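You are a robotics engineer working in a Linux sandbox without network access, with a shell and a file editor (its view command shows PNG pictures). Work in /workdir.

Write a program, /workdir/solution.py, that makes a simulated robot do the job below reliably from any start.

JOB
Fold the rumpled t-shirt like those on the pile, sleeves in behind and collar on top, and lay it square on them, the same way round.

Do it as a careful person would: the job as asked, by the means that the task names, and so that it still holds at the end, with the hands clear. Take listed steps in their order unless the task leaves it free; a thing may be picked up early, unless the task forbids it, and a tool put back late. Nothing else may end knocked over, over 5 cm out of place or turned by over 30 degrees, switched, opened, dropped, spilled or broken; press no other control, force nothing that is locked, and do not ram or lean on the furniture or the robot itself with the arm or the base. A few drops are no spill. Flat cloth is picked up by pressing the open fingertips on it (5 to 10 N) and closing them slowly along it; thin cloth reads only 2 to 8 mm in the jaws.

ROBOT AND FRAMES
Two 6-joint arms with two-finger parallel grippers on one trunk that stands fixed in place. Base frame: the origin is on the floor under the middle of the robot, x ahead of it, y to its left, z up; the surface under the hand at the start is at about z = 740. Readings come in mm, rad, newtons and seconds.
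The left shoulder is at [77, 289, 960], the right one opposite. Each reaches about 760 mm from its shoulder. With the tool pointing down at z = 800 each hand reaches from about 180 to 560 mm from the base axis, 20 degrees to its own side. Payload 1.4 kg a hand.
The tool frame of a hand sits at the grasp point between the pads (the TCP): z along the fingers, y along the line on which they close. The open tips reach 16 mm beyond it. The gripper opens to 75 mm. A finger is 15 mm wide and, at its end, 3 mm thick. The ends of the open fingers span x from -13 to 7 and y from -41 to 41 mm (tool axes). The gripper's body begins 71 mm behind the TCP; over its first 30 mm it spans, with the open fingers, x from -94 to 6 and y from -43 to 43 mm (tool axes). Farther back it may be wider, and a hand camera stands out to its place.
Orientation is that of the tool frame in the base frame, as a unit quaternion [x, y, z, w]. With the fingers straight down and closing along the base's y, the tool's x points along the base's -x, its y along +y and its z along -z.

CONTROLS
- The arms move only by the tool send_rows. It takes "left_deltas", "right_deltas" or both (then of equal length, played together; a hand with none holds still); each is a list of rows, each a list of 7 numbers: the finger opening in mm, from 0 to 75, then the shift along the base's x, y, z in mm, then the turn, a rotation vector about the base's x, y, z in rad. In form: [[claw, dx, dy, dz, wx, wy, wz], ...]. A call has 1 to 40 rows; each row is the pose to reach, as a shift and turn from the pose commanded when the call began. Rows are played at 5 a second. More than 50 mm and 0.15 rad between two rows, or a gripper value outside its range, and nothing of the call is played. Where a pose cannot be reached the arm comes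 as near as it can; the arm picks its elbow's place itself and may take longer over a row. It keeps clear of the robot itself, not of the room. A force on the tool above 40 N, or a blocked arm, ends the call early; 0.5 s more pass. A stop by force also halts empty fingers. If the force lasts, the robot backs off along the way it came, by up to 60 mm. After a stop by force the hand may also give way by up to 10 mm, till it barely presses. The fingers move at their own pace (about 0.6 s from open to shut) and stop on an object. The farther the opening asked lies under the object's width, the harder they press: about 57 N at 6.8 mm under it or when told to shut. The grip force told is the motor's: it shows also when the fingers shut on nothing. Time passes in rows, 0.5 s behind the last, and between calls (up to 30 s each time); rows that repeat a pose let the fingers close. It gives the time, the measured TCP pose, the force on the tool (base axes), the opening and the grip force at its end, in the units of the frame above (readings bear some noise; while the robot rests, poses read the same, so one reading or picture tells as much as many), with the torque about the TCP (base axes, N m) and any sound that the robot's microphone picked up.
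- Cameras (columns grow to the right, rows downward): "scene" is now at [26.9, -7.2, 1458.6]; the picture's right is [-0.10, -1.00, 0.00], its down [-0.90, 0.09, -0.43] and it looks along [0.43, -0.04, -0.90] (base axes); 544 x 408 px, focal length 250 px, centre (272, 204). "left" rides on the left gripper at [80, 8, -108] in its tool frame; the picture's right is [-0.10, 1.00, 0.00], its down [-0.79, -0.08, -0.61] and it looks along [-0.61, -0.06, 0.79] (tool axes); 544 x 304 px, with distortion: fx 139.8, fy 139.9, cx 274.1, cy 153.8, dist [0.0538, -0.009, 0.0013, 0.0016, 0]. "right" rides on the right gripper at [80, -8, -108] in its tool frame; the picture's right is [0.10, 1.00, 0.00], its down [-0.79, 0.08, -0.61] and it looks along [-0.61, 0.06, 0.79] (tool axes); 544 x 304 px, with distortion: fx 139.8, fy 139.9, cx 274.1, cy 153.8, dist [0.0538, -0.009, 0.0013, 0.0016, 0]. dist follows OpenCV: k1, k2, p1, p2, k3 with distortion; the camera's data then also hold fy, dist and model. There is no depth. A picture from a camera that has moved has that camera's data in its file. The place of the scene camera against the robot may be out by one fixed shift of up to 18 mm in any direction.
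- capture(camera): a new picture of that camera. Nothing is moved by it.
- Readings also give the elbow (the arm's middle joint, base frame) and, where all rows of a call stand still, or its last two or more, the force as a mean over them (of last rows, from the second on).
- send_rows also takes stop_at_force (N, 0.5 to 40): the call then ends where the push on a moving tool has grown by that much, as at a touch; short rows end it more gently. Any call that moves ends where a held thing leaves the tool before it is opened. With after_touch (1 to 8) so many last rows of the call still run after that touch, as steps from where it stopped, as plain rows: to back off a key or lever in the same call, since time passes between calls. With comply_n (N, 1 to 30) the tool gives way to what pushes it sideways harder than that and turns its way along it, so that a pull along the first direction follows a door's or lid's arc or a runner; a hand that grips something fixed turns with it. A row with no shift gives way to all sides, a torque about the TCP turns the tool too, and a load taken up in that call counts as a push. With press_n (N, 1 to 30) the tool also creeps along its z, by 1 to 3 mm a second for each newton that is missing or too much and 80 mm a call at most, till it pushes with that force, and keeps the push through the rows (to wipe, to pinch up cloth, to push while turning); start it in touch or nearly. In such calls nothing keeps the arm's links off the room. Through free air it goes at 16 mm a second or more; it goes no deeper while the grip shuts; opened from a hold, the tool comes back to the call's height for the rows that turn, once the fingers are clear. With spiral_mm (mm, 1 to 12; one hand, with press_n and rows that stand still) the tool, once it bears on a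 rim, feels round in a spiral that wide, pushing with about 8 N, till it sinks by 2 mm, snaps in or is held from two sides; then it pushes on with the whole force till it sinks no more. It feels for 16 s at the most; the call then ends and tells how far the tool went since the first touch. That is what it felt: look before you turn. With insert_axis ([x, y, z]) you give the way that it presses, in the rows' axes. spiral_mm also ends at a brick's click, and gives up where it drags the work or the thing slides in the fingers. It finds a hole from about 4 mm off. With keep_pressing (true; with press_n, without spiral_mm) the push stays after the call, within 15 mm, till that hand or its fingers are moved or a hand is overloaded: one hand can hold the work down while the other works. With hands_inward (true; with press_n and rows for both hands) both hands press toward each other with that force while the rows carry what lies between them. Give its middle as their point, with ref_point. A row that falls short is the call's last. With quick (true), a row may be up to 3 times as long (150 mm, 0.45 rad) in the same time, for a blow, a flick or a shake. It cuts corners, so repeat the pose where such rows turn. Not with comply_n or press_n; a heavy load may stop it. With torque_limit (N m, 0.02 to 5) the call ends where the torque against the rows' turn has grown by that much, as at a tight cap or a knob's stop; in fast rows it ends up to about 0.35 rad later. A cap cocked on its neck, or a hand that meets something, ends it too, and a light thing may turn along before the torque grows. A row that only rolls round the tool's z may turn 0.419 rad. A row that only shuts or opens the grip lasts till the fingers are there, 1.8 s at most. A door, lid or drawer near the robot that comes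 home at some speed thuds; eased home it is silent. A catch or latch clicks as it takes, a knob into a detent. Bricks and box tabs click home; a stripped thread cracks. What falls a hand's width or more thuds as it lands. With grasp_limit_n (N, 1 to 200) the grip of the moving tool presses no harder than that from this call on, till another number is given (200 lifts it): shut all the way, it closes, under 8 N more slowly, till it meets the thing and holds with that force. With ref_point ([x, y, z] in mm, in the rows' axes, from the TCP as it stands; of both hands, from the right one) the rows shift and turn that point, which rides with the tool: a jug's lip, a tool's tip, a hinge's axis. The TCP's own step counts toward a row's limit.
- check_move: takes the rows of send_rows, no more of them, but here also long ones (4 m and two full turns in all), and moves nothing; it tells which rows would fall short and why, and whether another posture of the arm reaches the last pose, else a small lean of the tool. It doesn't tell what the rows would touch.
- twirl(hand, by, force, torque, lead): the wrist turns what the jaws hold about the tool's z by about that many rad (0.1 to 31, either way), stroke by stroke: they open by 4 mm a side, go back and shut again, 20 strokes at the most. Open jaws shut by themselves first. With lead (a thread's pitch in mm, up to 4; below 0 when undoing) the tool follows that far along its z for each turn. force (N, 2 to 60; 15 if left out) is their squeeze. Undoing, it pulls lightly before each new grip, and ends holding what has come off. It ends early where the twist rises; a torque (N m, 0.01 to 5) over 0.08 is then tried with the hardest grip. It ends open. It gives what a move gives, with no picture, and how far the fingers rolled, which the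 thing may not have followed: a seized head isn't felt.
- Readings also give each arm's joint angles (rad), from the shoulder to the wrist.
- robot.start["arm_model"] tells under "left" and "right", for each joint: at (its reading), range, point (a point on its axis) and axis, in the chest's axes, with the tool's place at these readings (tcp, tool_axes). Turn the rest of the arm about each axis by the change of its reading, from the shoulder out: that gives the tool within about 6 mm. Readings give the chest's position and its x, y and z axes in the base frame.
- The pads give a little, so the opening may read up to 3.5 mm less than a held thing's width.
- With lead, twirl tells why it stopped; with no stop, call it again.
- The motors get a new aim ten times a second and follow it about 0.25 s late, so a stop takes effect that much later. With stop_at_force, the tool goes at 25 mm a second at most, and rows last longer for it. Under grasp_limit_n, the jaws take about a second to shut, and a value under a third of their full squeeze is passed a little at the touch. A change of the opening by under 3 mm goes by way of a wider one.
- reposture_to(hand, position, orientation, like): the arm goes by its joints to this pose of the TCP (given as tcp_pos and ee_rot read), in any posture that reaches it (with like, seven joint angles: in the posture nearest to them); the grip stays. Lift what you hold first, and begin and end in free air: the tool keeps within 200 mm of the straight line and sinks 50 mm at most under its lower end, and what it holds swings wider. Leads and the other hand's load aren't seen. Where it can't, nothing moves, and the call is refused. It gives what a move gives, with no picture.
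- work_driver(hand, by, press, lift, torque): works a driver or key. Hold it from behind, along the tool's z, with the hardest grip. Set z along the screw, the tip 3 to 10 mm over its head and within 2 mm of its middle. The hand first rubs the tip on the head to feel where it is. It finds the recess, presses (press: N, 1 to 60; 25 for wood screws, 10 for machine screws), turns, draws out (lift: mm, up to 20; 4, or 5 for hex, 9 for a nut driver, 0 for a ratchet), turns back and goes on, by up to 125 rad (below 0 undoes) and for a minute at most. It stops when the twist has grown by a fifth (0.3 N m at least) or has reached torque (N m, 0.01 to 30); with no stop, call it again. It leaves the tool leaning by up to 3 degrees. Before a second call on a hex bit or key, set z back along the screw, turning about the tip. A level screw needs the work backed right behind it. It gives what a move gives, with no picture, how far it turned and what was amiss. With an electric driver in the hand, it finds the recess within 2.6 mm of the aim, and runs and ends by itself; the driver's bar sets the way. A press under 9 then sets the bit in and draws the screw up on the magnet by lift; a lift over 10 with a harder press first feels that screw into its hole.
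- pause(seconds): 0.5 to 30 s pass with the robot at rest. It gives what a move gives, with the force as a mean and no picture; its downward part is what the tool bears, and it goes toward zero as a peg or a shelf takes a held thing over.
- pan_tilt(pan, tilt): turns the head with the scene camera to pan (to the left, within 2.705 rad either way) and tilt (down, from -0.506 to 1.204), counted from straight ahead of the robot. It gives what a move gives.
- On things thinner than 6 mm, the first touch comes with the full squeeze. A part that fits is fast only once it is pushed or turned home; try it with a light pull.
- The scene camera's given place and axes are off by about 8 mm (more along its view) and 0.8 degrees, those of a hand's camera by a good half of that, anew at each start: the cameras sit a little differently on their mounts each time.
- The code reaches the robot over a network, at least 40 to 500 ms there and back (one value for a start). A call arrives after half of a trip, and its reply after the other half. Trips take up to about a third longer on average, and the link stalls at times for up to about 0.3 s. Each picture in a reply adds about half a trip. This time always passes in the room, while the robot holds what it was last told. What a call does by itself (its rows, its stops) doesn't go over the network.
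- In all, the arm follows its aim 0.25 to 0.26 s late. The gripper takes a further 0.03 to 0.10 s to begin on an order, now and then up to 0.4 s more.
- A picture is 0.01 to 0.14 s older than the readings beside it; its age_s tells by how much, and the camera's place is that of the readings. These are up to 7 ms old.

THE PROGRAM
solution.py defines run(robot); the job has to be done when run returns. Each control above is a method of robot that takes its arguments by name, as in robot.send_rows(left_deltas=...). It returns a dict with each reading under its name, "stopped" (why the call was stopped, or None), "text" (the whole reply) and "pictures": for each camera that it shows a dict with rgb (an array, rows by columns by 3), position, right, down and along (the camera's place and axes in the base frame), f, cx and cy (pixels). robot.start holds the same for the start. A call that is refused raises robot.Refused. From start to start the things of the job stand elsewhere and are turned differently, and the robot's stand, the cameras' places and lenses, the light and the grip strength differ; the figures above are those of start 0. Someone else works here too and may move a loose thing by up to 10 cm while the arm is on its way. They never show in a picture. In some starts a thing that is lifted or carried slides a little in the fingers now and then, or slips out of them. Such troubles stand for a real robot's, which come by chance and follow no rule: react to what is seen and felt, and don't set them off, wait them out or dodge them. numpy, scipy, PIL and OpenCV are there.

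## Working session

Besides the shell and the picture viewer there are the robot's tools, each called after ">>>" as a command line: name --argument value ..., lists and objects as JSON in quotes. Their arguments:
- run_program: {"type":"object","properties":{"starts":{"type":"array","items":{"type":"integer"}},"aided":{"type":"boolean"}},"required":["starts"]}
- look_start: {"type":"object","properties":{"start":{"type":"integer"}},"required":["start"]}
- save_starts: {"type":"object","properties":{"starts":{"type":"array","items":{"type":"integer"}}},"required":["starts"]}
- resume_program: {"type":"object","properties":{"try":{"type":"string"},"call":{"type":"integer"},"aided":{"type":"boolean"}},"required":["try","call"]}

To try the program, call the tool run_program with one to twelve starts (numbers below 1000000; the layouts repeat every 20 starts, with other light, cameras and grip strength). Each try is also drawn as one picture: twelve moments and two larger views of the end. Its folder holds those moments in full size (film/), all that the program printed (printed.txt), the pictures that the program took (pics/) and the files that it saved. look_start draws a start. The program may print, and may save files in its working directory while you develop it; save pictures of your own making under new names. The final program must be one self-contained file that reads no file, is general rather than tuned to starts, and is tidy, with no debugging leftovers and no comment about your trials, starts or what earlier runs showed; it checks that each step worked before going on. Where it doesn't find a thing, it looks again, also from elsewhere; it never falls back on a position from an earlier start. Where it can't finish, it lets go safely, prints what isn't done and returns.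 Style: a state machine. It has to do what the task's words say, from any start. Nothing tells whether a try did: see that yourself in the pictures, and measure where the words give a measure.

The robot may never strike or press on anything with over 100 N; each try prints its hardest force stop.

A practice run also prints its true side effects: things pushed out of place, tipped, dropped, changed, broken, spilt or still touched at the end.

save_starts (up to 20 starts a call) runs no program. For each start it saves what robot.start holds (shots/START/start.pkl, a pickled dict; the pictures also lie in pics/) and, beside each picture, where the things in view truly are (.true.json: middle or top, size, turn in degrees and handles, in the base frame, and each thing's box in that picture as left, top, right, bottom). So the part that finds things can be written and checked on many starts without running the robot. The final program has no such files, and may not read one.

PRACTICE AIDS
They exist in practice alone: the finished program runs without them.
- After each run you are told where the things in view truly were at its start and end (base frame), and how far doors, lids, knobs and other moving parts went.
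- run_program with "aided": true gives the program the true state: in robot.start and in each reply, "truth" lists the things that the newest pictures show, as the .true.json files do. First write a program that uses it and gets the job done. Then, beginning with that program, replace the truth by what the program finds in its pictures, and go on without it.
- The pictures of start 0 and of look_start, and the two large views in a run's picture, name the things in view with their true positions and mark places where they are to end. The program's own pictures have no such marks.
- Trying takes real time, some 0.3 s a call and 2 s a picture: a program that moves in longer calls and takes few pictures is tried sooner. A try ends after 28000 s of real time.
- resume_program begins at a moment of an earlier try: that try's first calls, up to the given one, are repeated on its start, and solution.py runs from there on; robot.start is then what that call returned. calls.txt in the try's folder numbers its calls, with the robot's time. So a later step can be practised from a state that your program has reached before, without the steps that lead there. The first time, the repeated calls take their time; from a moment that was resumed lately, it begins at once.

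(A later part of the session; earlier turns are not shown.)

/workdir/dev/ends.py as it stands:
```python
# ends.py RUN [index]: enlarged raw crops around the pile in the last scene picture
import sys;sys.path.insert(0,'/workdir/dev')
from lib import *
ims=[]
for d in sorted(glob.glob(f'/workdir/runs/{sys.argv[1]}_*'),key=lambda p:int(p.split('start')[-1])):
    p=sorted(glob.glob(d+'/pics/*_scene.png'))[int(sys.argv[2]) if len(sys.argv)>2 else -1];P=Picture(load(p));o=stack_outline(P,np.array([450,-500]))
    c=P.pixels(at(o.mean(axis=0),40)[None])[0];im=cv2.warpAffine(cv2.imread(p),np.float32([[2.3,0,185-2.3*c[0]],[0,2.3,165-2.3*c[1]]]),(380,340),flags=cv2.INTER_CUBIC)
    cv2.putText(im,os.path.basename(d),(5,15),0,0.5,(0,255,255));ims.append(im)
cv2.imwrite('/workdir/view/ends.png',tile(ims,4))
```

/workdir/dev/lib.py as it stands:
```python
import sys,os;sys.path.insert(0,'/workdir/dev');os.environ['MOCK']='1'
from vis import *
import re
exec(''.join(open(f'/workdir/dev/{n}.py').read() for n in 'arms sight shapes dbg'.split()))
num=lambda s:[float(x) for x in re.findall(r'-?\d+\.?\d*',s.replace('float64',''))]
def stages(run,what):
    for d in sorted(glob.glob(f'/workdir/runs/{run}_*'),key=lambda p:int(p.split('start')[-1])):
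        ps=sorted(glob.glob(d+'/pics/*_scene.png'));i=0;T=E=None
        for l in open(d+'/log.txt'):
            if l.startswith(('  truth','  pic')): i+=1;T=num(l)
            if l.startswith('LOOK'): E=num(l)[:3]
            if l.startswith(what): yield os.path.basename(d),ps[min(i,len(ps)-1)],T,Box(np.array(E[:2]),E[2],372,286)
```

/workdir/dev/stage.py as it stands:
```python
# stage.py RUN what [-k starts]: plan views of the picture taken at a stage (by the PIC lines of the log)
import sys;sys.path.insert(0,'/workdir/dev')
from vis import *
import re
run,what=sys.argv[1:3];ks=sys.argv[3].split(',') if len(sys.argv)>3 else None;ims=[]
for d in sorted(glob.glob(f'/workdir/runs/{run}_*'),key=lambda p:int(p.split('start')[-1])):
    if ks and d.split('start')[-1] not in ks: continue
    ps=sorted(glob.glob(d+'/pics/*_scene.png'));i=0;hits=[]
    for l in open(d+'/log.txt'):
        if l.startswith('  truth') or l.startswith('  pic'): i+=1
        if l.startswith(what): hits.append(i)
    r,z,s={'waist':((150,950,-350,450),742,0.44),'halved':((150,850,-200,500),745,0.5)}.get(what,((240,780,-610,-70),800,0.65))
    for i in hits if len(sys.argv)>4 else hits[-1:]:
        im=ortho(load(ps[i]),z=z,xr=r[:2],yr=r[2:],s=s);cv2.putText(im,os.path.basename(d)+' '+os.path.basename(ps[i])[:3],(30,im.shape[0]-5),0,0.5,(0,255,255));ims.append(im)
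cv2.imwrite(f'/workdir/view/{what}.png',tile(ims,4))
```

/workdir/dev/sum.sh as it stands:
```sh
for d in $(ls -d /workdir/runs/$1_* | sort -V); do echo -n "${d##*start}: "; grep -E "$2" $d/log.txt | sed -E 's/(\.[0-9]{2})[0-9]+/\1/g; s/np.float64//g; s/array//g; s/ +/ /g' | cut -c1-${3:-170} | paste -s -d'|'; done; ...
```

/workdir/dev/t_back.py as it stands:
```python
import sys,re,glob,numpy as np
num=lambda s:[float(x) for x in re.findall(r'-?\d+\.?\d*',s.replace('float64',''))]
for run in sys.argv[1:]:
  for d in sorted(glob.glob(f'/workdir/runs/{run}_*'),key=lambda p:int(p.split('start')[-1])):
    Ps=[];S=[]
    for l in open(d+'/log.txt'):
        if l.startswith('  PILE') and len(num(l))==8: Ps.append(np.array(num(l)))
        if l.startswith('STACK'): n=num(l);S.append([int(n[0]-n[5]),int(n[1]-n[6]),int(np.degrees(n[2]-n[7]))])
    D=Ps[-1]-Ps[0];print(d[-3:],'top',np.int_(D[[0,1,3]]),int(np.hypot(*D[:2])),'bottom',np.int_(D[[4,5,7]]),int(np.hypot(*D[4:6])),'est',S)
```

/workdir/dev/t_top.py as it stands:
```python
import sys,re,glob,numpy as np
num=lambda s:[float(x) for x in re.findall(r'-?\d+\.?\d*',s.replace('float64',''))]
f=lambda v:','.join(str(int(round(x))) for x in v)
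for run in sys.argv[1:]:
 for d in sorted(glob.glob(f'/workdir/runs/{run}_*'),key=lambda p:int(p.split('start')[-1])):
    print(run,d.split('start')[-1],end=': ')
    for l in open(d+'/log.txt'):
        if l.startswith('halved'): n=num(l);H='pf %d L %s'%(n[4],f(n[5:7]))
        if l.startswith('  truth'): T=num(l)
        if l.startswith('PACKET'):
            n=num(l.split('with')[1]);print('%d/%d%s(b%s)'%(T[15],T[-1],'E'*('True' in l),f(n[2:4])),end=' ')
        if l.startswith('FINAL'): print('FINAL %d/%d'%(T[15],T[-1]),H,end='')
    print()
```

```bash
cd /workdir; grep -E "^(closed|up|hang|laid|top) " runs/041_start138/log.txt; for P in "490,-338,-1.0" "470,-360,-0.9" "540,-310,-1.1"; do echo $P; P=$P MOCK=1 python3 dev/mock.py 16 | grep -E "unreach|GAP|CAMLOW|FAIL" | awk '!s[$0]++' | tail -n +4| head -8; done
```

```text
closed l [668  61 751] err [0 0 0] F [-4  1  9] open 3.3 55.9
closed r [ 590 -271  743] err [0 0 0] F [-7  0  6] open 3.3 41.8
up l [654  73 775] err [-10   5 -18] F [-1  0 -2] open 3.3 56.2
up r [ 589 -276  775] err [ 1 -1 -8] F [ 8  1 -1] open 3.3 41.7
top l [ 630  223 1460] err [ -9   3 -27] F [ 0 -1  2] open 3.0 55.7
top r [ 630 -223 1460] err [  3   2 -17] F [-5  0 -4] open 3.3 41.2
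closed l [532 176 740] err [0 0 0] F [-2  0  9] open 7.9 6.2
closed r [ 527 -194  741] err [0 0 0] F [0 0 9] open 3.0 55.8
up l [532 181 775] err [  0   2 -11] F [ 5 -1 -3] open 3.6 50.3
up r [ 531 -192  775] err [ 3  0 -8] F [ 0  1 -2] open 3.0 56.1
hang l [ 652  -59 1140] err [ -5   1 -12] F [-2 -2  1] open 3.6 51.3
hang r [ 283 -190 1140] err [11 -3 -1] F [3 3 1] open 3.0 56.1
hang span 392.39405250366156
hang l [ 652  -59 1140] err [ -4   3 -14] F [-2  0  1] open 3.6 49.9
hang r [ 283 -190 1140] err [10  0  0] F [4 0 1] open 2.6 56.4
hang span 392.39405250366156
closed l [331 270 749] err [0 0 0] F [-1  2 14] open 6.6 12.5
closed r [400  43 745] err [0 0 0] F [ 2  0 13] open 6.3 33.7
up l [325 268 810] err [ 0  4 -4] F [ 0  0 -2] open 6.3 11.2
up r [393  36 810] err [ -1  -6 -14] F [ 0  0 -1] open 5.9 33.1
hang l [ 367 -251 1289] err [ -4   6 -11] F [-2  4 -4] open 5.9 9.8
hang r [ 510 -455 1286] err [ -4  -7 -11] F [-3  5 -5] open 5.3 55.9
laid l [ 367 -268  805] err [-1  5  3] F [0 1 3] open 5.9 10.0
laid r [ 510 -473  802] err [-4 -7 -9] F [0 1 3] open 5.3 55.4
hang l [ 366 -250 1289] err [ -3   4 -14] F [ 2 -4  2] open 5.9 9.2
hang r [ 510 -455 1286] err [ -3 -10 -16] F [ 3 -2  3] open 5.0 56.0
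laid l [ 366 -268  805] err [-1  5  3] F [0 0 4] open 5.9 9.5
laid r [ 510 -472  802] err [-4 -6 -9] F [0 1 3] open 5.0 56.4
490,-338,-1.0
FAIL return_pile the pile does not go back to its place
FAIL return_pile the pile's side is out of reach
470,-360,-0.9
  GAP 0 [13  6  0] [ 278.  -328.2  805. ] [ 452.6 -507.   802. ]
  CAMLOW left 779 [ 278.  -328.2  805. ]
  GAP 19 [0 6 0] [ 278.3 -317.   839.6] [ 455.3 -493.3  836.6]
  GAP 4 [14  6  0] [ 265.  -304.8  805. ] [ 452.1 -471.4  802. ]
  GAP 9 [13  6  0] [ 260.7 -289.6  805. ] [ 447.8 -456.2  802. ]
  GAP 9 [0 6 0] [ 260.7 -289.6  805. ] [ 447.8 -456.2  802. ]
FAIL return_pile the pile does not go back to its place
FAIL return_pile the pile's side is out of reach
540,-310,-1.1
  CAMLOW right 782 [ 661.3 -135.1  759. ]
  CAMLOW right 779 [ 375.  -412.7  751. ]
FAIL return_pile the pile does not go back to its place
FAIL return_pile the pile's side is out of reach
```

>>> run_program --starts '[148,149,150,151,152,153,154,155,156,157,158,159]' --aided true

```text
start 148: the program ran to its end; ended at 183 s after 77 calls; force stops 0; side effects: none; picture: runs/042_start148/film.png
truly, at the start (base frame, mm): blue t-shirt middle [445.0, 0.0, 753.0], its own corners (two of the hem, then the upper outer ends) [[680.0, 104.0, 742.0], [597.0, -326.0, 742.0], [276.0, -74.0, 741.0], [328.0, -74.0, 751.0]], the middle of its top edge [343.0, 172.0, 747.0], 45% lying open
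truly, at the end (base frame, mm): blue t-shirt middle [425.0, -538.0, 792.0], its own corners (two of the hem, then the upper outer ends) [[507.0, -508.0, 791.0], [532.0, -560.0, 795.0], [510.0, -524.0, 800.0], [479.0, -577.0, 780.0]], the middle of its top edge [609.0, -515.0, 781.0], 30% lying open; folded blue t-shirt middle [466.0, -537.0, 769.0], turned -83.0 degrees; folded blue t-shirt middle [469.0, -534.0, 749.0], turned -86.0 degrees

start 149: the program ran to its end; ended at 174 s after 75 calls; force stops 0; side effects: none; picture: runs/042_start149/film.png
truly, at the start (base frame, mm): blue t-shirt middle [395.0, 51.0, 753.0], its own corners (two of the hem, then the upper outer ends) [[626.0, 163.0, 742.0], [558.0, -270.0, 742.0], [228.0, -28.0, 741.0], [281.0, -27.0, 751.0]], the middle of its top edge [287.0, 220.0, 747.0], 46% lying open
truly, at the end (base frame, mm): blue t-shirt middle [445.0, -482.0, 792.0], its own corners (two of the hem, then the upper outer ends) [[577.0, -470.0, 791.0], [530.0, -563.0, 796.0], [501.0, -454.0, 801.0], [539.0, -520.0, 788.0]], the middle of its top edge [628.0, -483.0, 781.0], 29% lying open; folded blue t-shirt middle [459.0, -484.0, 769.0], turned -91.0 degrees; folded blue t-shirt middle [463.0, -491.0, 749.0], turned -95.0 degrees

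start 150: the program ran to its end; ended at 211 s after 90 calls; force stops 0; side effects: none; picture: runs/042_start150/film.png
truly, at the start (base frame, mm): blue t-shirt middle [377.0, 112.0, 753.0], its own corners (two of the hem, then the upper outer ends) [[596.0, 245.0, 742.0], [569.0, -192.0, 742.0], [218.0, 16.0, 741.0], [270.0, 23.0, 751.0]], the middle of its top edge [253.0, 269.0, 747.0], 45% lying open; folded blue t-shirt middle [419.0, -412.0, 769.0], turned -96.0 degrees; folded blue t-shirt middle [423.0, -425.0, 749.0], turned -99.0 degrees
truly, at the end (base frame, mm): blue t-shirt middle [391.0, -429.0, 792.0], its own corners (two of the hem, then the upper outer ends) [[468.0, -387.0, 785.0], [480.0, -443.0, 785.0], [481.0, -381.0, 788.0], [445.0, -462.0, 780.0]], the middle of its top edge [593.0, -475.0, 781.0], 31% lying open; folded blue t-shirt middle [432.0, -440.0, 769.0], turned -101.0 degrees; folded blue t-shirt middle [433.0, -440.0, 749.0], turned -102.0 degrees

start 151: the program ran to its end; ended at 176 s after 75 calls; force stops 0; side effects: none; picture: runs/042_start151/film.png
truly, at the start (base frame, mm): blue t-shirt middle [431.0, 34.0, 753.0], its own corners (two of the hem, then the upper outer ends) [[674.0, 115.0, 742.0], [550.0, -306.0, 742.0], [255.0, -23.0, 741.0], [307.0, -28.0, 751.0]], the middle of its top edge [346.0, 215.0, 747.0], 46% lying open; folded blue t-shirt middle [467.0, -554.0, 769.0], turned -89.0 degrees
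truly, at the end (base frame, mm): blue t-shirt middle [445.0, -553.0, 791.0], its own corners (two of the hem, then the upper outer ends) [[572.0, -504.0, 781.0], [577.0, -596.0, 785.0], [520.0, -523.0, 792.0], [489.0, -593.0, 780.0]], the middle of its top edge [629.0, -518.0, 781.0], 30% lying open; folded blue t-shirt middle [469.0, -547.0, 769.0], turned -81.0 degrees; folded blue t-shirt middle [470.0, -541.0, 749.0], turned -85.0 degrees

start 152: the program ran to its end; ended at 203 s after 75 calls; force stops 0; side effects: none; picture: runs/042_start152/film.png
truly, at the start (base frame, mm): blue t-shirt middle [459.0, 47.0, 753.0], its own corners (two of the hem, then the upper outer ends) [[696.0, 146.0, 742.0], [605.0, -282.0, 742.0], [288.0, -23.0, 741.0], [341.0, -25.0, 751.0]], the middle of its top edge [360.0, 221.0, 747.0], 46% lying open
truly, at the end (base frame, mm): blue t-shirt middle [494.0, -498.0, 792.0], its own corners (two of the hem, then the upper outer ends) [[629.0, -471.0, 781.0], [623.0, -552.0, 789.0], [548.0, -487.0, 786.0], [509.0, -563.0, 782.0]], the middle of its top edge [667.0, -494.0, 781.0], 27% lying open; folded blue t-shirt middle [523.0, -504.0, 769.0], turned -88.0 degrees; folded blue t-shirt middle [527.0, -506.0, 749.0], turned -92.0 degrees

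start 153: the program ran to its end; ended at 163 s after 75 calls; force stops 0; side effects: none; picture: runs/042_start153/film.png
truly, at the start (base frame, mm): blue t-shirt middle [364.0, 24.0, 753.0], its own corners (two of the hem, then the upper outer ends) [[599.0, 127.0, 742.0], [514.0, -303.0, 742.0], [194.0, -49.0, 741.0], [246.0, -50.0, 751.0]], the middle of its top edge [262.0, 197.0, 747.0], 46% lying open
truly, at the end (base frame, mm): blue t-shirt middle [430.0, -518.0, 789.0], its own corners (two of the hem, then the upper outer ends) [[540.0, -425.0, 781.0], [541.0, -517.0, 782.0], [484.0, -458.0, 789.0], [484.0, -546.0, 780.0]], the middle of its top edge [617.0, -468.0, 781.0], 31% lying open; folded blue t-shirt middle [448.0, -513.0, 769.0], turned -77.0 degrees; folded blue t-shirt middle [451.0, -510.0, 749.0], turned -81.0 degrees

start 154: the program ran to its end; ended at 168 s after 71 calls; force stops 0; side effects: none; picture: runs/042_start154/film.png
truly, at the start (base frame, mm): blue t-shirt middle [411.0, 14.0, 753.0], its own corners (two of the hem, then the upper outer ends) [[651.0, 105.0, 742.0], [544.0, -320.0, 742.0], [237.0, -50.0, 741.0], [290.0, -54.0, 751.0]], the middle of its top edge [318.0, 191.0, 747.0], 46% lying open; folded blue t-shirt middle [469.0, -559.0, 769.0], turned -88.0 degrees; folded blue t-shirt middle [475.0, -565.0, 749.0], turned -90.0 degrees
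truly, at the end (base frame, mm): blue t-shirt middle [442.0, -559.0, 791.0], its own corners (two of the hem, then the upper outer ends) [[555.0, -498.0, 785.0], [557.0, -585.0, 790.0], [513.0, -492.0, 789.0], [496.0, -596.0, 781.0]], the middle of its top edge [631.0, -530.0, 781.0], 29% lying open; folded blue t-shirt middle [467.0, -554.0, 769.0], turned -79.0 degrees; folded blue t-shirt middle [470.0, -547.0, 749.0], turned -83.0 degrees

start 155: the program ran to its end; ended at 232 s after 92 calls; force stops 0; side effects: none; picture: runs/042_start155/film.png
truly, at the start (base frame, mm): blue t-shirt middle [364.0, -59.0, 753.0], its own corners (two of the hem, then the upper outer ends) [[601.0, 40.0, 742.0], [510.0, -388.0, 742.0], [193.0, -129.0, 741.0], [246.0, -131.0, 751.0]], the middle of its top edge [265.0, 115.0, 747.0], 46% lying open; folded blue t-shirt middle [404.0, -613.0, 769.0], turned -95.0 degrees
truly, at the end (base frame, mm): blue t-shirt middle [392.0, -617.0, 789.0], its own corners (two of the hem, then the upper outer ends) [[496.0, -538.0, 791.0], [508.0, -635.0, 791.0], [494.0, -565.0, 784.0], [405.0, -649.0, 780.0]], the middle of its top edge [586.0, -596.0, 781.0], 31% lying open; folded blue t-shirt middle [420.0, -614.0, 769.0], turned -85.0 degrees; folded blue t-shirt middle [418.0, -611.0, 749.0], turned -89.0 degrees

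start 156: the program ran to its end; ended at 229 s after 79 calls; force stops 0; side effects: none; picture: runs/042_start156/film.png
truly, at the start (base frame, mm): blue t-shirt middle [448.0, 31.0, 753.0], its own corners (two of the hem, then the upper outer ends) [[671.0, 158.0, 742.0], [631.0, -278.0, 742.0], [286.0, -59.0, 741.0], [339.0, -54.0, 751.0]], the middle of its top edge [329.0, 192.0, 747.0], 46% lying open
truly, at the end (base frame, mm): blue t-shirt middle [431.0, -523.0, 792.0], its own corners (two of the hem, then the upper outer ends) [[579.0, -478.0, 781.0], [573.0, -578.0, 781.0], [439.0, -503.0, 797.0], [521.0, -550.0, 788.0]], the middle of its top edge [598.0, -526.0, 788.0], 27% lying open; folded blue t-shirt middle [462.0, -523.0, 769.0], turned -88.0 degrees; folded blue t-shirt middle [467.0, -526.0, 749.0], turned -92.0 degrees

start 157: the program ran to its end; ended at 201 s after 75 calls; force stops 0; side effects: none; picture: runs/042_start157/film.png
truly, at the start (base frame, mm): blue t-shirt middle [453.0, 25.0, 753.0], its own corners (two of the hem, then the upper outer ends) [[698.0, 103.0, 742.0], [569.0, -316.0, 742.0], [277.0, -30.0, 741.0], [329.0, -37.0, 751.0]], the middle of its top edge [370.0, 207.0, 747.0], 46% lying open; folded blue t-shirt middle [422.0, -514.0, 769.0], turned -89.0 degrees; folded blue t-shirt middle [428.0, -522.0, 749.0], turned -92.0 degrees
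truly, at the end (base frame, mm): blue t-shirt middle [398.0, -542.0, 791.0], its own corners (two of the hem, then the upper outer ends) [[524.0, -490.0, 784.0], [548.0, -580.0, 781.0], [441.0, -524.0, 800.0], [462.0, -593.0, 780.0]], the middle of its top edge [578.0, -527.0, 781.0], 28% lying open; folded blue t-shirt middle [426.0, -535.0, 769.0], turned -86.0 degrees; folded blue t-shirt middle [429.0, -533.0, 749.0], turned -90.0 degrees

start 158: the program ran to its end; ended at 193 s after 75 calls; force stops 0; side effects: none; picture: runs/042_start158/film.png
truly, at the start (base frame, mm): blue t-shirt middle [441.0, 12.0, 753.0], its own corners (two of the hem, then the upper outer ends) [[676.0, 114.0, 742.0], [590.0, -316.0, 742.0], [271.0, -61.0, 741.0], [323.0, -62.0, 751.0]], the middle of its top edge [340.0, 184.0, 747.0], 46% lying open
truly, at the end (base frame, mm): blue t-shirt middle [490.0, -532.0, 795.0], its own corners (two of the hem, then the upper outer ends) [[607.0, -460.0, 787.0], [580.0, -529.0, 790.0], [538.0, -486.0, 811.0], [522.0, -536.0, 780.0]], the middle of its top edge [666.0, -485.0, 781.0], 28% lying open; folded blue t-shirt middle [508.0, -536.0, 769.0], turned -75.0 degrees; folded blue t-shirt middle [507.0, -533.0, 749.0], turned -80.0 degrees

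start 159: the program ran to its end; ended at 216 s after 84 calls; force stops 0; side effects: none; picture: runs/042_start159/film.png
truly, at the start (base frame, mm): blue t-shirt middle [400.0, 9.0, 753.0], its own corners (two of the hem, then the upper outer ends) [[633.0, 116.0, 742.0], [556.0, -315.0, 742.0], [231.0, -67.0, 741.0], [284.0, -66.0, 751.0]], the middle of its top edge [295.0, 180.0, 747.0], 46% lying open
truly, at the end (base frame, mm): blue t-shirt middle [382.0, -568.0, 790.0], its own corners (two of the hem, then the upper outer ends) [[501.0, -496.0, 781.0], [514.0, -578.0, 783.0], [492.0, -509.0, 780.0], [393.0, -607.0, 780.0]], the middle of its top edge [571.0, -537.0, 781.0], 29% lying open; folded blue t-shirt middle [409.0, -565.0, 769.0], turned -82.0 degrees; folded blue t-shirt middle [411.0, -557.0, 749.0], turned -86.0 degrees
```

```bash
cd /workdir; python3 dev/lay.py 042 1; python3 dev/t_top.py 042; python3 dev/ends.py 042; python3 dev/t_back.py 042; sh dev/sum.sh 042 "FAIL|Not done|waist"
```

```text
148 4 NOTE ["left hand out of reach, approached as  pf 155 L 364,2 pf 155 L 364,0 left held thing left the tool; the commanded  left held thing left the tool; the commanded  
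   held L -155,-126 R 90,-118 4.4 neck 157,-12 far -5,-6 bey -4,-1,-8,2 col -12 turn 0.0 sh 26,-9 fs 153 lag 15 
   held L -163,-127 R 80,-109 4.3 neck 144,0 far -1,0 bey -17,5,3,1 col 4 turn 0.037 sh 10,-4 fs 142 lag 15 
   FINAL neck 143,1 hem 43,25 62,-33 slv 45,7 8,-41 top 818 corn -193,-129 -207,129 130,-132 134,135 far -1,1 bey -26,5,5,1 cr 2 sh 8,-2 
149 9 pf 150 L 368,-6 pf 150 L 368,-5 
   held L -149,-124 R 90,-115 6.3 neck 179,-12 far -8,-1 bey 21,1,-8,3 col -14 turn 0.0 sh 24,10 fs 190 lag 15 
   held L -156,-128 R 84,-108 6.1 neck 166,2 far -8,4 bey 4,6,-8,3 col -6 turn 0.043 sh 9,10 fs 175 lag 18 
   FINAL neck 168,4 hem 118,16 72,-78 slv 41,29 80,-35 top 817 corn -168,126 -184,-124 130,-139 158,127 far -10,2 bey 3,5,-6,3 cr 4 sh 5,8 
150 10 pf 154 L 372,-5 pf 154 L 371,-5 pf 154 L 373,-5 left held thing left the tool; the commanded  left held thing left the tool; the commanded  
   held L -171,-129 R 74,-115 5.7 neck 156,-28 far -7,-9 bey -31,-4,0,-4 col -34 turn 0.0 sh 13,-22 fs 132 lag 15 
   held L -162,-133 R 83,-99 5.7 neck 155,-5 far -2,-2 bey -18,5,17,-4 col -12 turn 0.07 sh 8,-15 fs 123 lag 15 
   held L -159,-131 R 88,-101 5.7 neck 161,-5 far -4,-2 bey -8,3,2,-4 col -12 turn 0.07 sh 15,-16 fs 128 lag 15 
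   FINAL neck 163,-4 hem 25,60 48,8 slv 37,69 17,-18 top 823 corn -160,-163 -220,116 124,154 161,-129 far -4,-5 bey -20,1,2,10 cr -14 sh 12,-19 
151 5 pf 147 L 367,4 pf 148 L 367,4 
   held L -161,-128 R 93,-119 5.4 neck 162,17 far -3,-8 bey -12,0,-9,-1 col 16 turn 0.0 sh 12,8 fs 149 lag 15 
   held L -171,-125 R 82,-133 5.3 neck 160,1 far 7,-4 bey -16,9,-9,3 col 0 turn -0.057 sh 4,1 fs 161 lag 15 
   FINAL neck 161,3 hem 109,27 99,-66 slv 53,17 12,-49 top 820 corn -185,132 -192,-129 129,-155 145,131 far 7,-4 bey -20,8,-7,7 cr 2 sh 4,2 
152 8 pf 153 L 360,-16 pf 153 L 360,-15 
   held L -148,-117 R 99,-111 7.8 neck 157,19 far 12,18 bey -4,20,-5,4 col 20 turn 0.0 sh 25,17 fs 163 lag 15 
   held L -170,-111 R 79,-125 7.6 neck 145,4 far 6,-1 bey -22,8,-7,5 col 12 turn -0.07 sh 10,13 fs 151 lag 15 
   FINAL neck 144,5 hem 107,29 98,-52 slv 25,16 -17,-59 top 832 corn -179,-110 -190,126 126,-141 141,128 far 7,-1 bey -24,9,-4,4 cr 8 sh 8,14 
153 19 pf 159 L 369,-12 pf 159 L 370,-12 
   held L -178,-124 R 75,-122 5.3 neck 154,-7 far -10,-12 bey -30,-8,-10,0 col -10 turn 0.0 sh -1,-10 fs 144 lag 15 
   held L -158,-123 R 95,-118 4.9 neck 171,3 far 0,5 bey -10,7,-10,-1 col 2 turn 0.03 sh 15,-5 fs 157 lag 15 
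   FINAL neck 172,5 hem 110,65 90,-25 slv 48,47 28,-40 top 817 corn -176,-145 -184,140 152,-141 152,149 far -1,5 bey -15,7,-9,7 cr 4 sh 15,-4 
154 5 pf 156 L 375,-2 pf 156 L 375,-2 
   held L -165,-118 R 83,-121 5.8 neck 161,-10 far -2,-8 bey -16,0,-7,1 col -8 turn 0.0 sh 12,-4 fs 161 lag 15 
   FINAL neck 162,-8 hem 97,39 84,-47 slv 57,53 20,-45 top 822 corn -178,132 -187,-130 130,-140 160,115 far -1,-8 bey -18,0,-7,2 cr -8 sh 11,-4 
155 15 pf 161 L 387,0 pf 161 L 386,-1 pf 161 L 386,-2 pf 161 L 385,-2 left held thing left the tool; the commanded  left held thing left the tool; the commanded  
   held L -176,-118 R 78,-117 5.8 neck 154,17 far 8,4 bey -16,9,11,3 col 16 turn 0.0 sh 9,-8 fs 141 lag 15 
   held L -177,-114 R 79,-129 5.8 neck 165,4 far 12,2 bey -11,12,0,3 col 2 turn -0.057 sh 14,-12 fs 156 lag 15 
   FINAL neck 165,4 hem 82,69 85,-28 slv 78,43 -19,-33 top 813 corn -189,-139 -199,148 134,-144 154,125 far 12,2 bey -11,13,0,5 cr 2 sh 12,-11 
156 19 pf 126 L 321,-2 pf 125 L 321,1 
   held L -158,-123 R 79,-122 5.0 neck 141,-26 far -11,-18 bey -11,-10,-14,1 col -28 turn 0.0 sh 3,3 fs 143 lag 15 
   held L -155,-126 R 83,-109 4.6 neck 139,-9 far -5,-6 bey -21,0,-13,-2 col -8 turn 0.07 sh -3,7 fs 145 lag 15 
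   FINAL neck 137,-8 hem 119,41 109,-60 slv -22,20 58,-30 top 825 corn -174,132 -186,-123 127,126 130,-127 far -4,-6 bey -24,0,-11,1 cr -4 sh -5,8 
157 5 pf 140 L 360,-19 pf 140 L 360,-17 
   held L -156,-127 R 105,-124 6.5 neck 165,-28 far -4,-6 bey 1,-1,-5,2 col -22 turn 0.0 sh 24,-5 fs 166 lag 15 
   held L -168,-127 R 95,-111 6.5 neck 148,-11 far -8,-5 bey -12,-4,-5,2 col -2 turn 0.07 sh 9,2 fs 148 lag 15 
   FINAL neck 151,-4 hem 101,37 119,-55 slv 17,10 31,-61 top 815 corn -179,-136 -188,130 133,-136 142,128 far -7,-3 bey -20,-2,-3,3 cr 0 sh 7,6 
158 0 pf 143 L 356,27 pf 143 L 355,27 
   held L -165,-127 R 92,-126 4.8 neck 166,-9 far -6,-6 bey -1,1,-8,2 col -14 turn 0.0 sh 9,-13 fs 167 lag 15 
   held L -161,-129 R 94,-116 4.8 neck 162,5 far -5,-4 bey -15,6,-8,2 col 2 turn 0.043 sh 5,-10 fs 159 lag 15 
   FINAL neck 162,7 hem 114,47 70,-11 slv 42,42 12,-1 top 828 corn -172,123 -189,-133 138,-124 148,125 far -4,-5 bey -15,6,-7,2 cr -4 sh 2,-9 
159 19 right held thing left the tool; the commanded right held thing left the tool; the commanded pf 154 L 380,9 pf 153 L 380,10 
   held L -159,-121 R 84,-113 7.8 neck 152,17 far 8,0 bey -15,10,11,5 col 4 turn 0.0 sh -1,-11 fs 144 lag 15 
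   held L -148,-120 R 97,-116 7.8 neck 169,14 far 4,-1 bey 2,5,-3,6 col 10 turn -0.017 sh 21,-14 fs 164 lag 15 
   held L -162,-118 R 83,-122 7.8 neck 162,6 far 8,2 bey -9,9,-3,5 col 10 turn -0.053 sh 11,-16 fs 165 lag 15 
   FINAL neck 163,6 hem 101,57 102,-28 slv 91,46 -21,-37 top 815 corn -177,-126 -195,141 138,-139 142,122 far 7,0 bey -9,8,-1,7 cr 0 sh 8,-16 
042 148: 824/794(b10,9) 825/794(b14,9) FINAL 818/792 pf 155 L 364,0
042 149: 822/793(b10,9) 820/793(b16,5) FINAL 817/792 pf 150 L 368,-5
042 150: 830/793(b10,9) 827/792(b16,7) 829/793(b18,9) FINAL 823/792 pf 154 L 373,-5
042 151: 821/793(b10,9) 821/792(b13,23) FINAL 820/791 pf 148 L 367,4
042 152: 839/793(b10,9) 833/793(b2,6) FINAL 832/792 pf 153 L 360,-15
042 153: 823/791(b10,9) 822/790(b17,14) FINAL 817/790 pf 159 L 370,-12
042 154: 822/792(b10,9) FINAL 822/791 pf 156 L 375,-2
042 155: 823/791(b10,9) 823/790(b5,14) FINAL 813/790 pf 161 L 385,-2
042 156: 826/793(b10,9) 828/793(b19,13) FINAL 825/792 pf 125 L 321,1
042 157: 822/792(b10,9) 820/792(b13,5) FINAL 815/791 pf 140 L 360,-17
042 158: 826/796(b10,9) 829/796(b14,9) FINAL 828/796 pf 143 L 355,27
042 159: 818/790(b10,9) 818/791(b5,12) 817/790(b3,18) FINAL 815/790 pf 153 L 380,10
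148 top [-1  4  9] 4 bottom [-3 19  9] 19 est [[-2, -9, 9]]
149 top [-3 -9  5] 9 bottom [-3 -3  4] 4 est [[-4, -15, 4]]
150 top [ 13 -28  -5] 30 bottom [ 10 -15  -3] 18 est [[9, -36, -2]]
151 top [2 7 8] 7 bottom [-3 21  7] 21 est [[2, 7, 9]]
152 top [-2 -6  7] 6 bottom [-3  7  6] 7 est [[-3, -17, 6]]
153 top [3 8 7] 8 bottom [ 1 13  5] 13 est [[4, 2, 5]]
154 top [-2  5  9] 5 bottom [-5 18  7] 18 est [[0, -3, 8]]
155 top [16 -1 10] 16 bottom [10 17  8] 19 est [[17, -5, 10]]
156 top [7 2 6] 7 bottom [ 7 12  4] 13 est [[6, -1, 5]]
157 top [  4 -21   3] 21 bottom [  1 -11   2] 11 est [[1, -31, 1]]
158 top [7 4 8] 8 bottom [1 7 5] 7 est [[5, -2, 6]]
159 top [  0 -19   3] 19 bottom [-3 -8  2] 8 est [[-2, -24, 3]]
148: waist [251.1 -4. ] 0.02 1.6 {'left': 194.0, 'right': 225.0} 283 [427.5 -32.1]
149: waist [272.6 35. ] -0.01 1.8 {'left': 208.0, 'right': 234.0} 281 [423.7 -36.7]
150: waist [267.5 105. ] 0.01 1.5 {'left': 204.0, 'right': 225.0} 274 [414.9 5.3]
151: waist [251.9 -12. ] 0.05 1.2 {'left': 199.0, 'right': 244.0} 275 [415.9 -39.1]
152: waist [240.6 22. ] 0.03 2.7 {'left': 216.0, 'right': 239.0} 291 [438.1 -18.4]
153: waist [268. -5.] 0.01 1.8 {'left': 219.0, 'right': 240.0} 261 [396.1 -14.2]
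154: waist [250. -3.] 0.03 1.9 {'left': 219.0, 'right': 232.0} 279 [421.6 -15.7]
155: waist [252.8 -11. ] 0.02 1.5 {'left': 240.0, 'right': 230.0} 285 [429.3 11.5]
156: waist [255.8 -20. ] 0.04 0.9 {'left': 206.0, 'right': 222.0} 271 [410.5 -23.1]
157: waist [248.1 -18. ] 0.04 1.7 {'left': 211.0, 'right': 248.0} 280 [423.3 -29.8]
158: waist [239.9 7. ] 0.0 2.2 {'left': 207.0, 'right': 215.0} 282 [425.9 -7.5]
159: waist [243.5 -23. ] 0.04 3.0 {'left': 227.0, 'right': 247.0} 280 [423.5 -12.5]
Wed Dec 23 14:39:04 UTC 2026
```

View /workdir/view/ends.png

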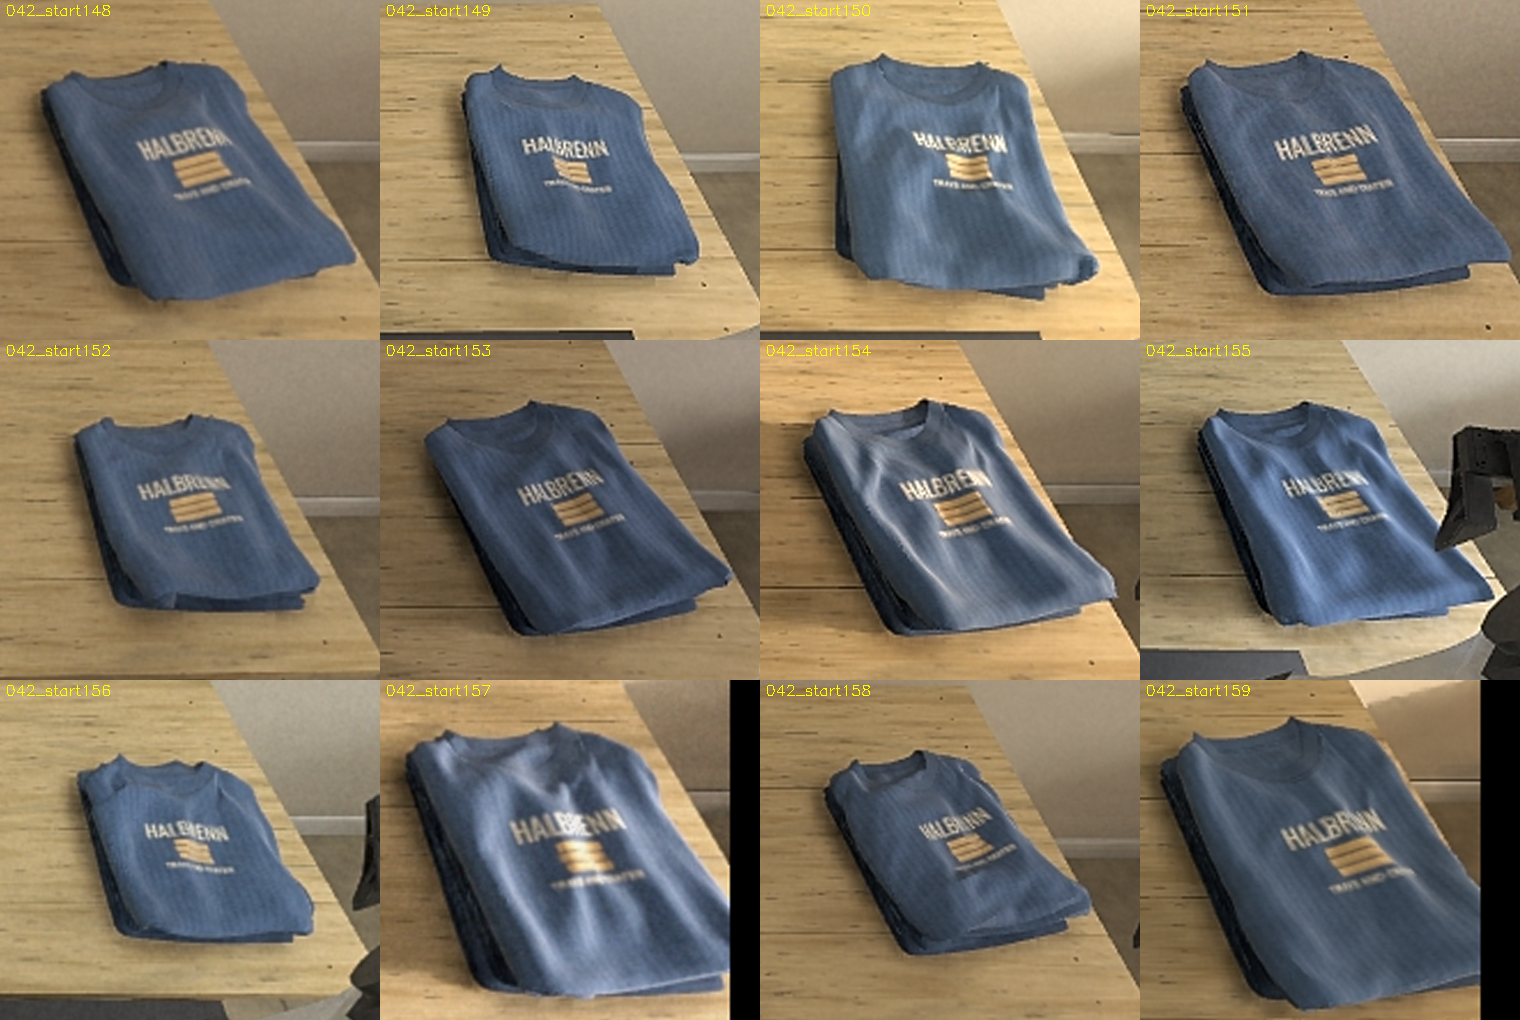

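```bash
cd /workdir; python3 dev/stage.py 042 waist; python3 dev/stage.py 042 halved; python3 dev/t_skew.py 042
```

```text
42 148 pf 155 col  364,   0 sl  0.00 st  0.0 neck  339,   3 pinch   29,-119  265,-140 skew -21 | neck  143,   1 ff -207, 129 nf -193,-129 fs  134, 135 ns  130,-132 top 818 cr 2
42 149 pf 150 col  368,  -5 sl  0.00 st  0.0 neck  352,  -7 pinch   27,-121  265,-149 skew -27 | neck  168,   4 ff -168, 126 nf -184,-124 fs  158, 127 ns  130,-139 top 817 cr 4
42 150 pf 154 col  373,  -5 sl  0.00 st  0.0 neck  352, -14 pinch   31,-127  255,-139 skew -12 | neck  163,  -4 ff -220, 116 nf -160,-163 fs  124, 154 ns  161,-129 top 823 cr -14
42 151 pf 148 col  367,   4 sl  0.00 st  0.0 neck  343,  10 pinch   27,-131  270,-140 skew  -9 | neck  161,   3 ff -185, 132 nf -192,-129 fs  145, 131 ns  129,-155 top 820 cr 2
42 152 pf 153 col  360, -15 sl  0.00 st  0.0 neck  340, -29 pinch   28,-134  270,-154 skew -19 | neck  144,   5 ff -190, 126 nf -179,-110 fs  141, 128 ns  126,-141 top 832 cr 8
42 153 pf 159 col  370, -12 sl  0.00 st  0.0 neck  360,  -7 pinch   24,-119  258,-149 skew -29 | neck  172,   5 ff -184, 140 nf -176,-145 fs  152, 149 ns  152,-141 top 817 cr 4
42 154 pf 156 col  375,  -2 sl  0.00 st  0.0 neck  364,   0 pinch    7,-115  264,-138 skew -22 | neck  162,  -8 ff -178, 132 nf -187,-130 fs  160, 115 ns  130,-140 top 822 cr -8
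42 155 pf 161 col  385,  -2 sl  0.00 st  0.0 neck  372,   0 pinch   37,-140  257,-138 skew   1 | neck  165,   4 ff -199, 148 nf -189,-139 fs  154, 125 ns  134,-144 top 813 cr 2
42 156 pf 125 col  321,   1 sl  0.00 st  0.0 neck  292,  -6 pinch   28,-124  257,-151 skew -27 | neck  137,  -8 ff -174, 132 nf -186,-123 fs  127, 126 ns  130,-127 top 825 cr -4
42 157 pf 140 col  360, -17 sl  0.00 st  0.0 neck  339, -18 pinch   29,-127  266,-151 skew -24 | neck  151,  -4 ff -188, 130 nf -179,-136 fs  142, 128 ns  133,-136 top 815 cr 0
42 158 pf 143 col  355,  27 sl  0.00 st  0.0 neck  336,  28 pinch   30,-116  272,-129 skew -12 | neck  162,   7 ff -172, 123 nf -189,-133 fs  148, 125 ns  138,-124 top 828 cr -4
42 159 pf 153 col  380,  10 sl  0.00 st  0.0 neck  361,   6 pinch   14,-110  264,-151 skew -41 | neck  163,   6 ff -195, 141 nf -177,-126 fs  142, 122 ns  138,-139 top 815 cr 0
```

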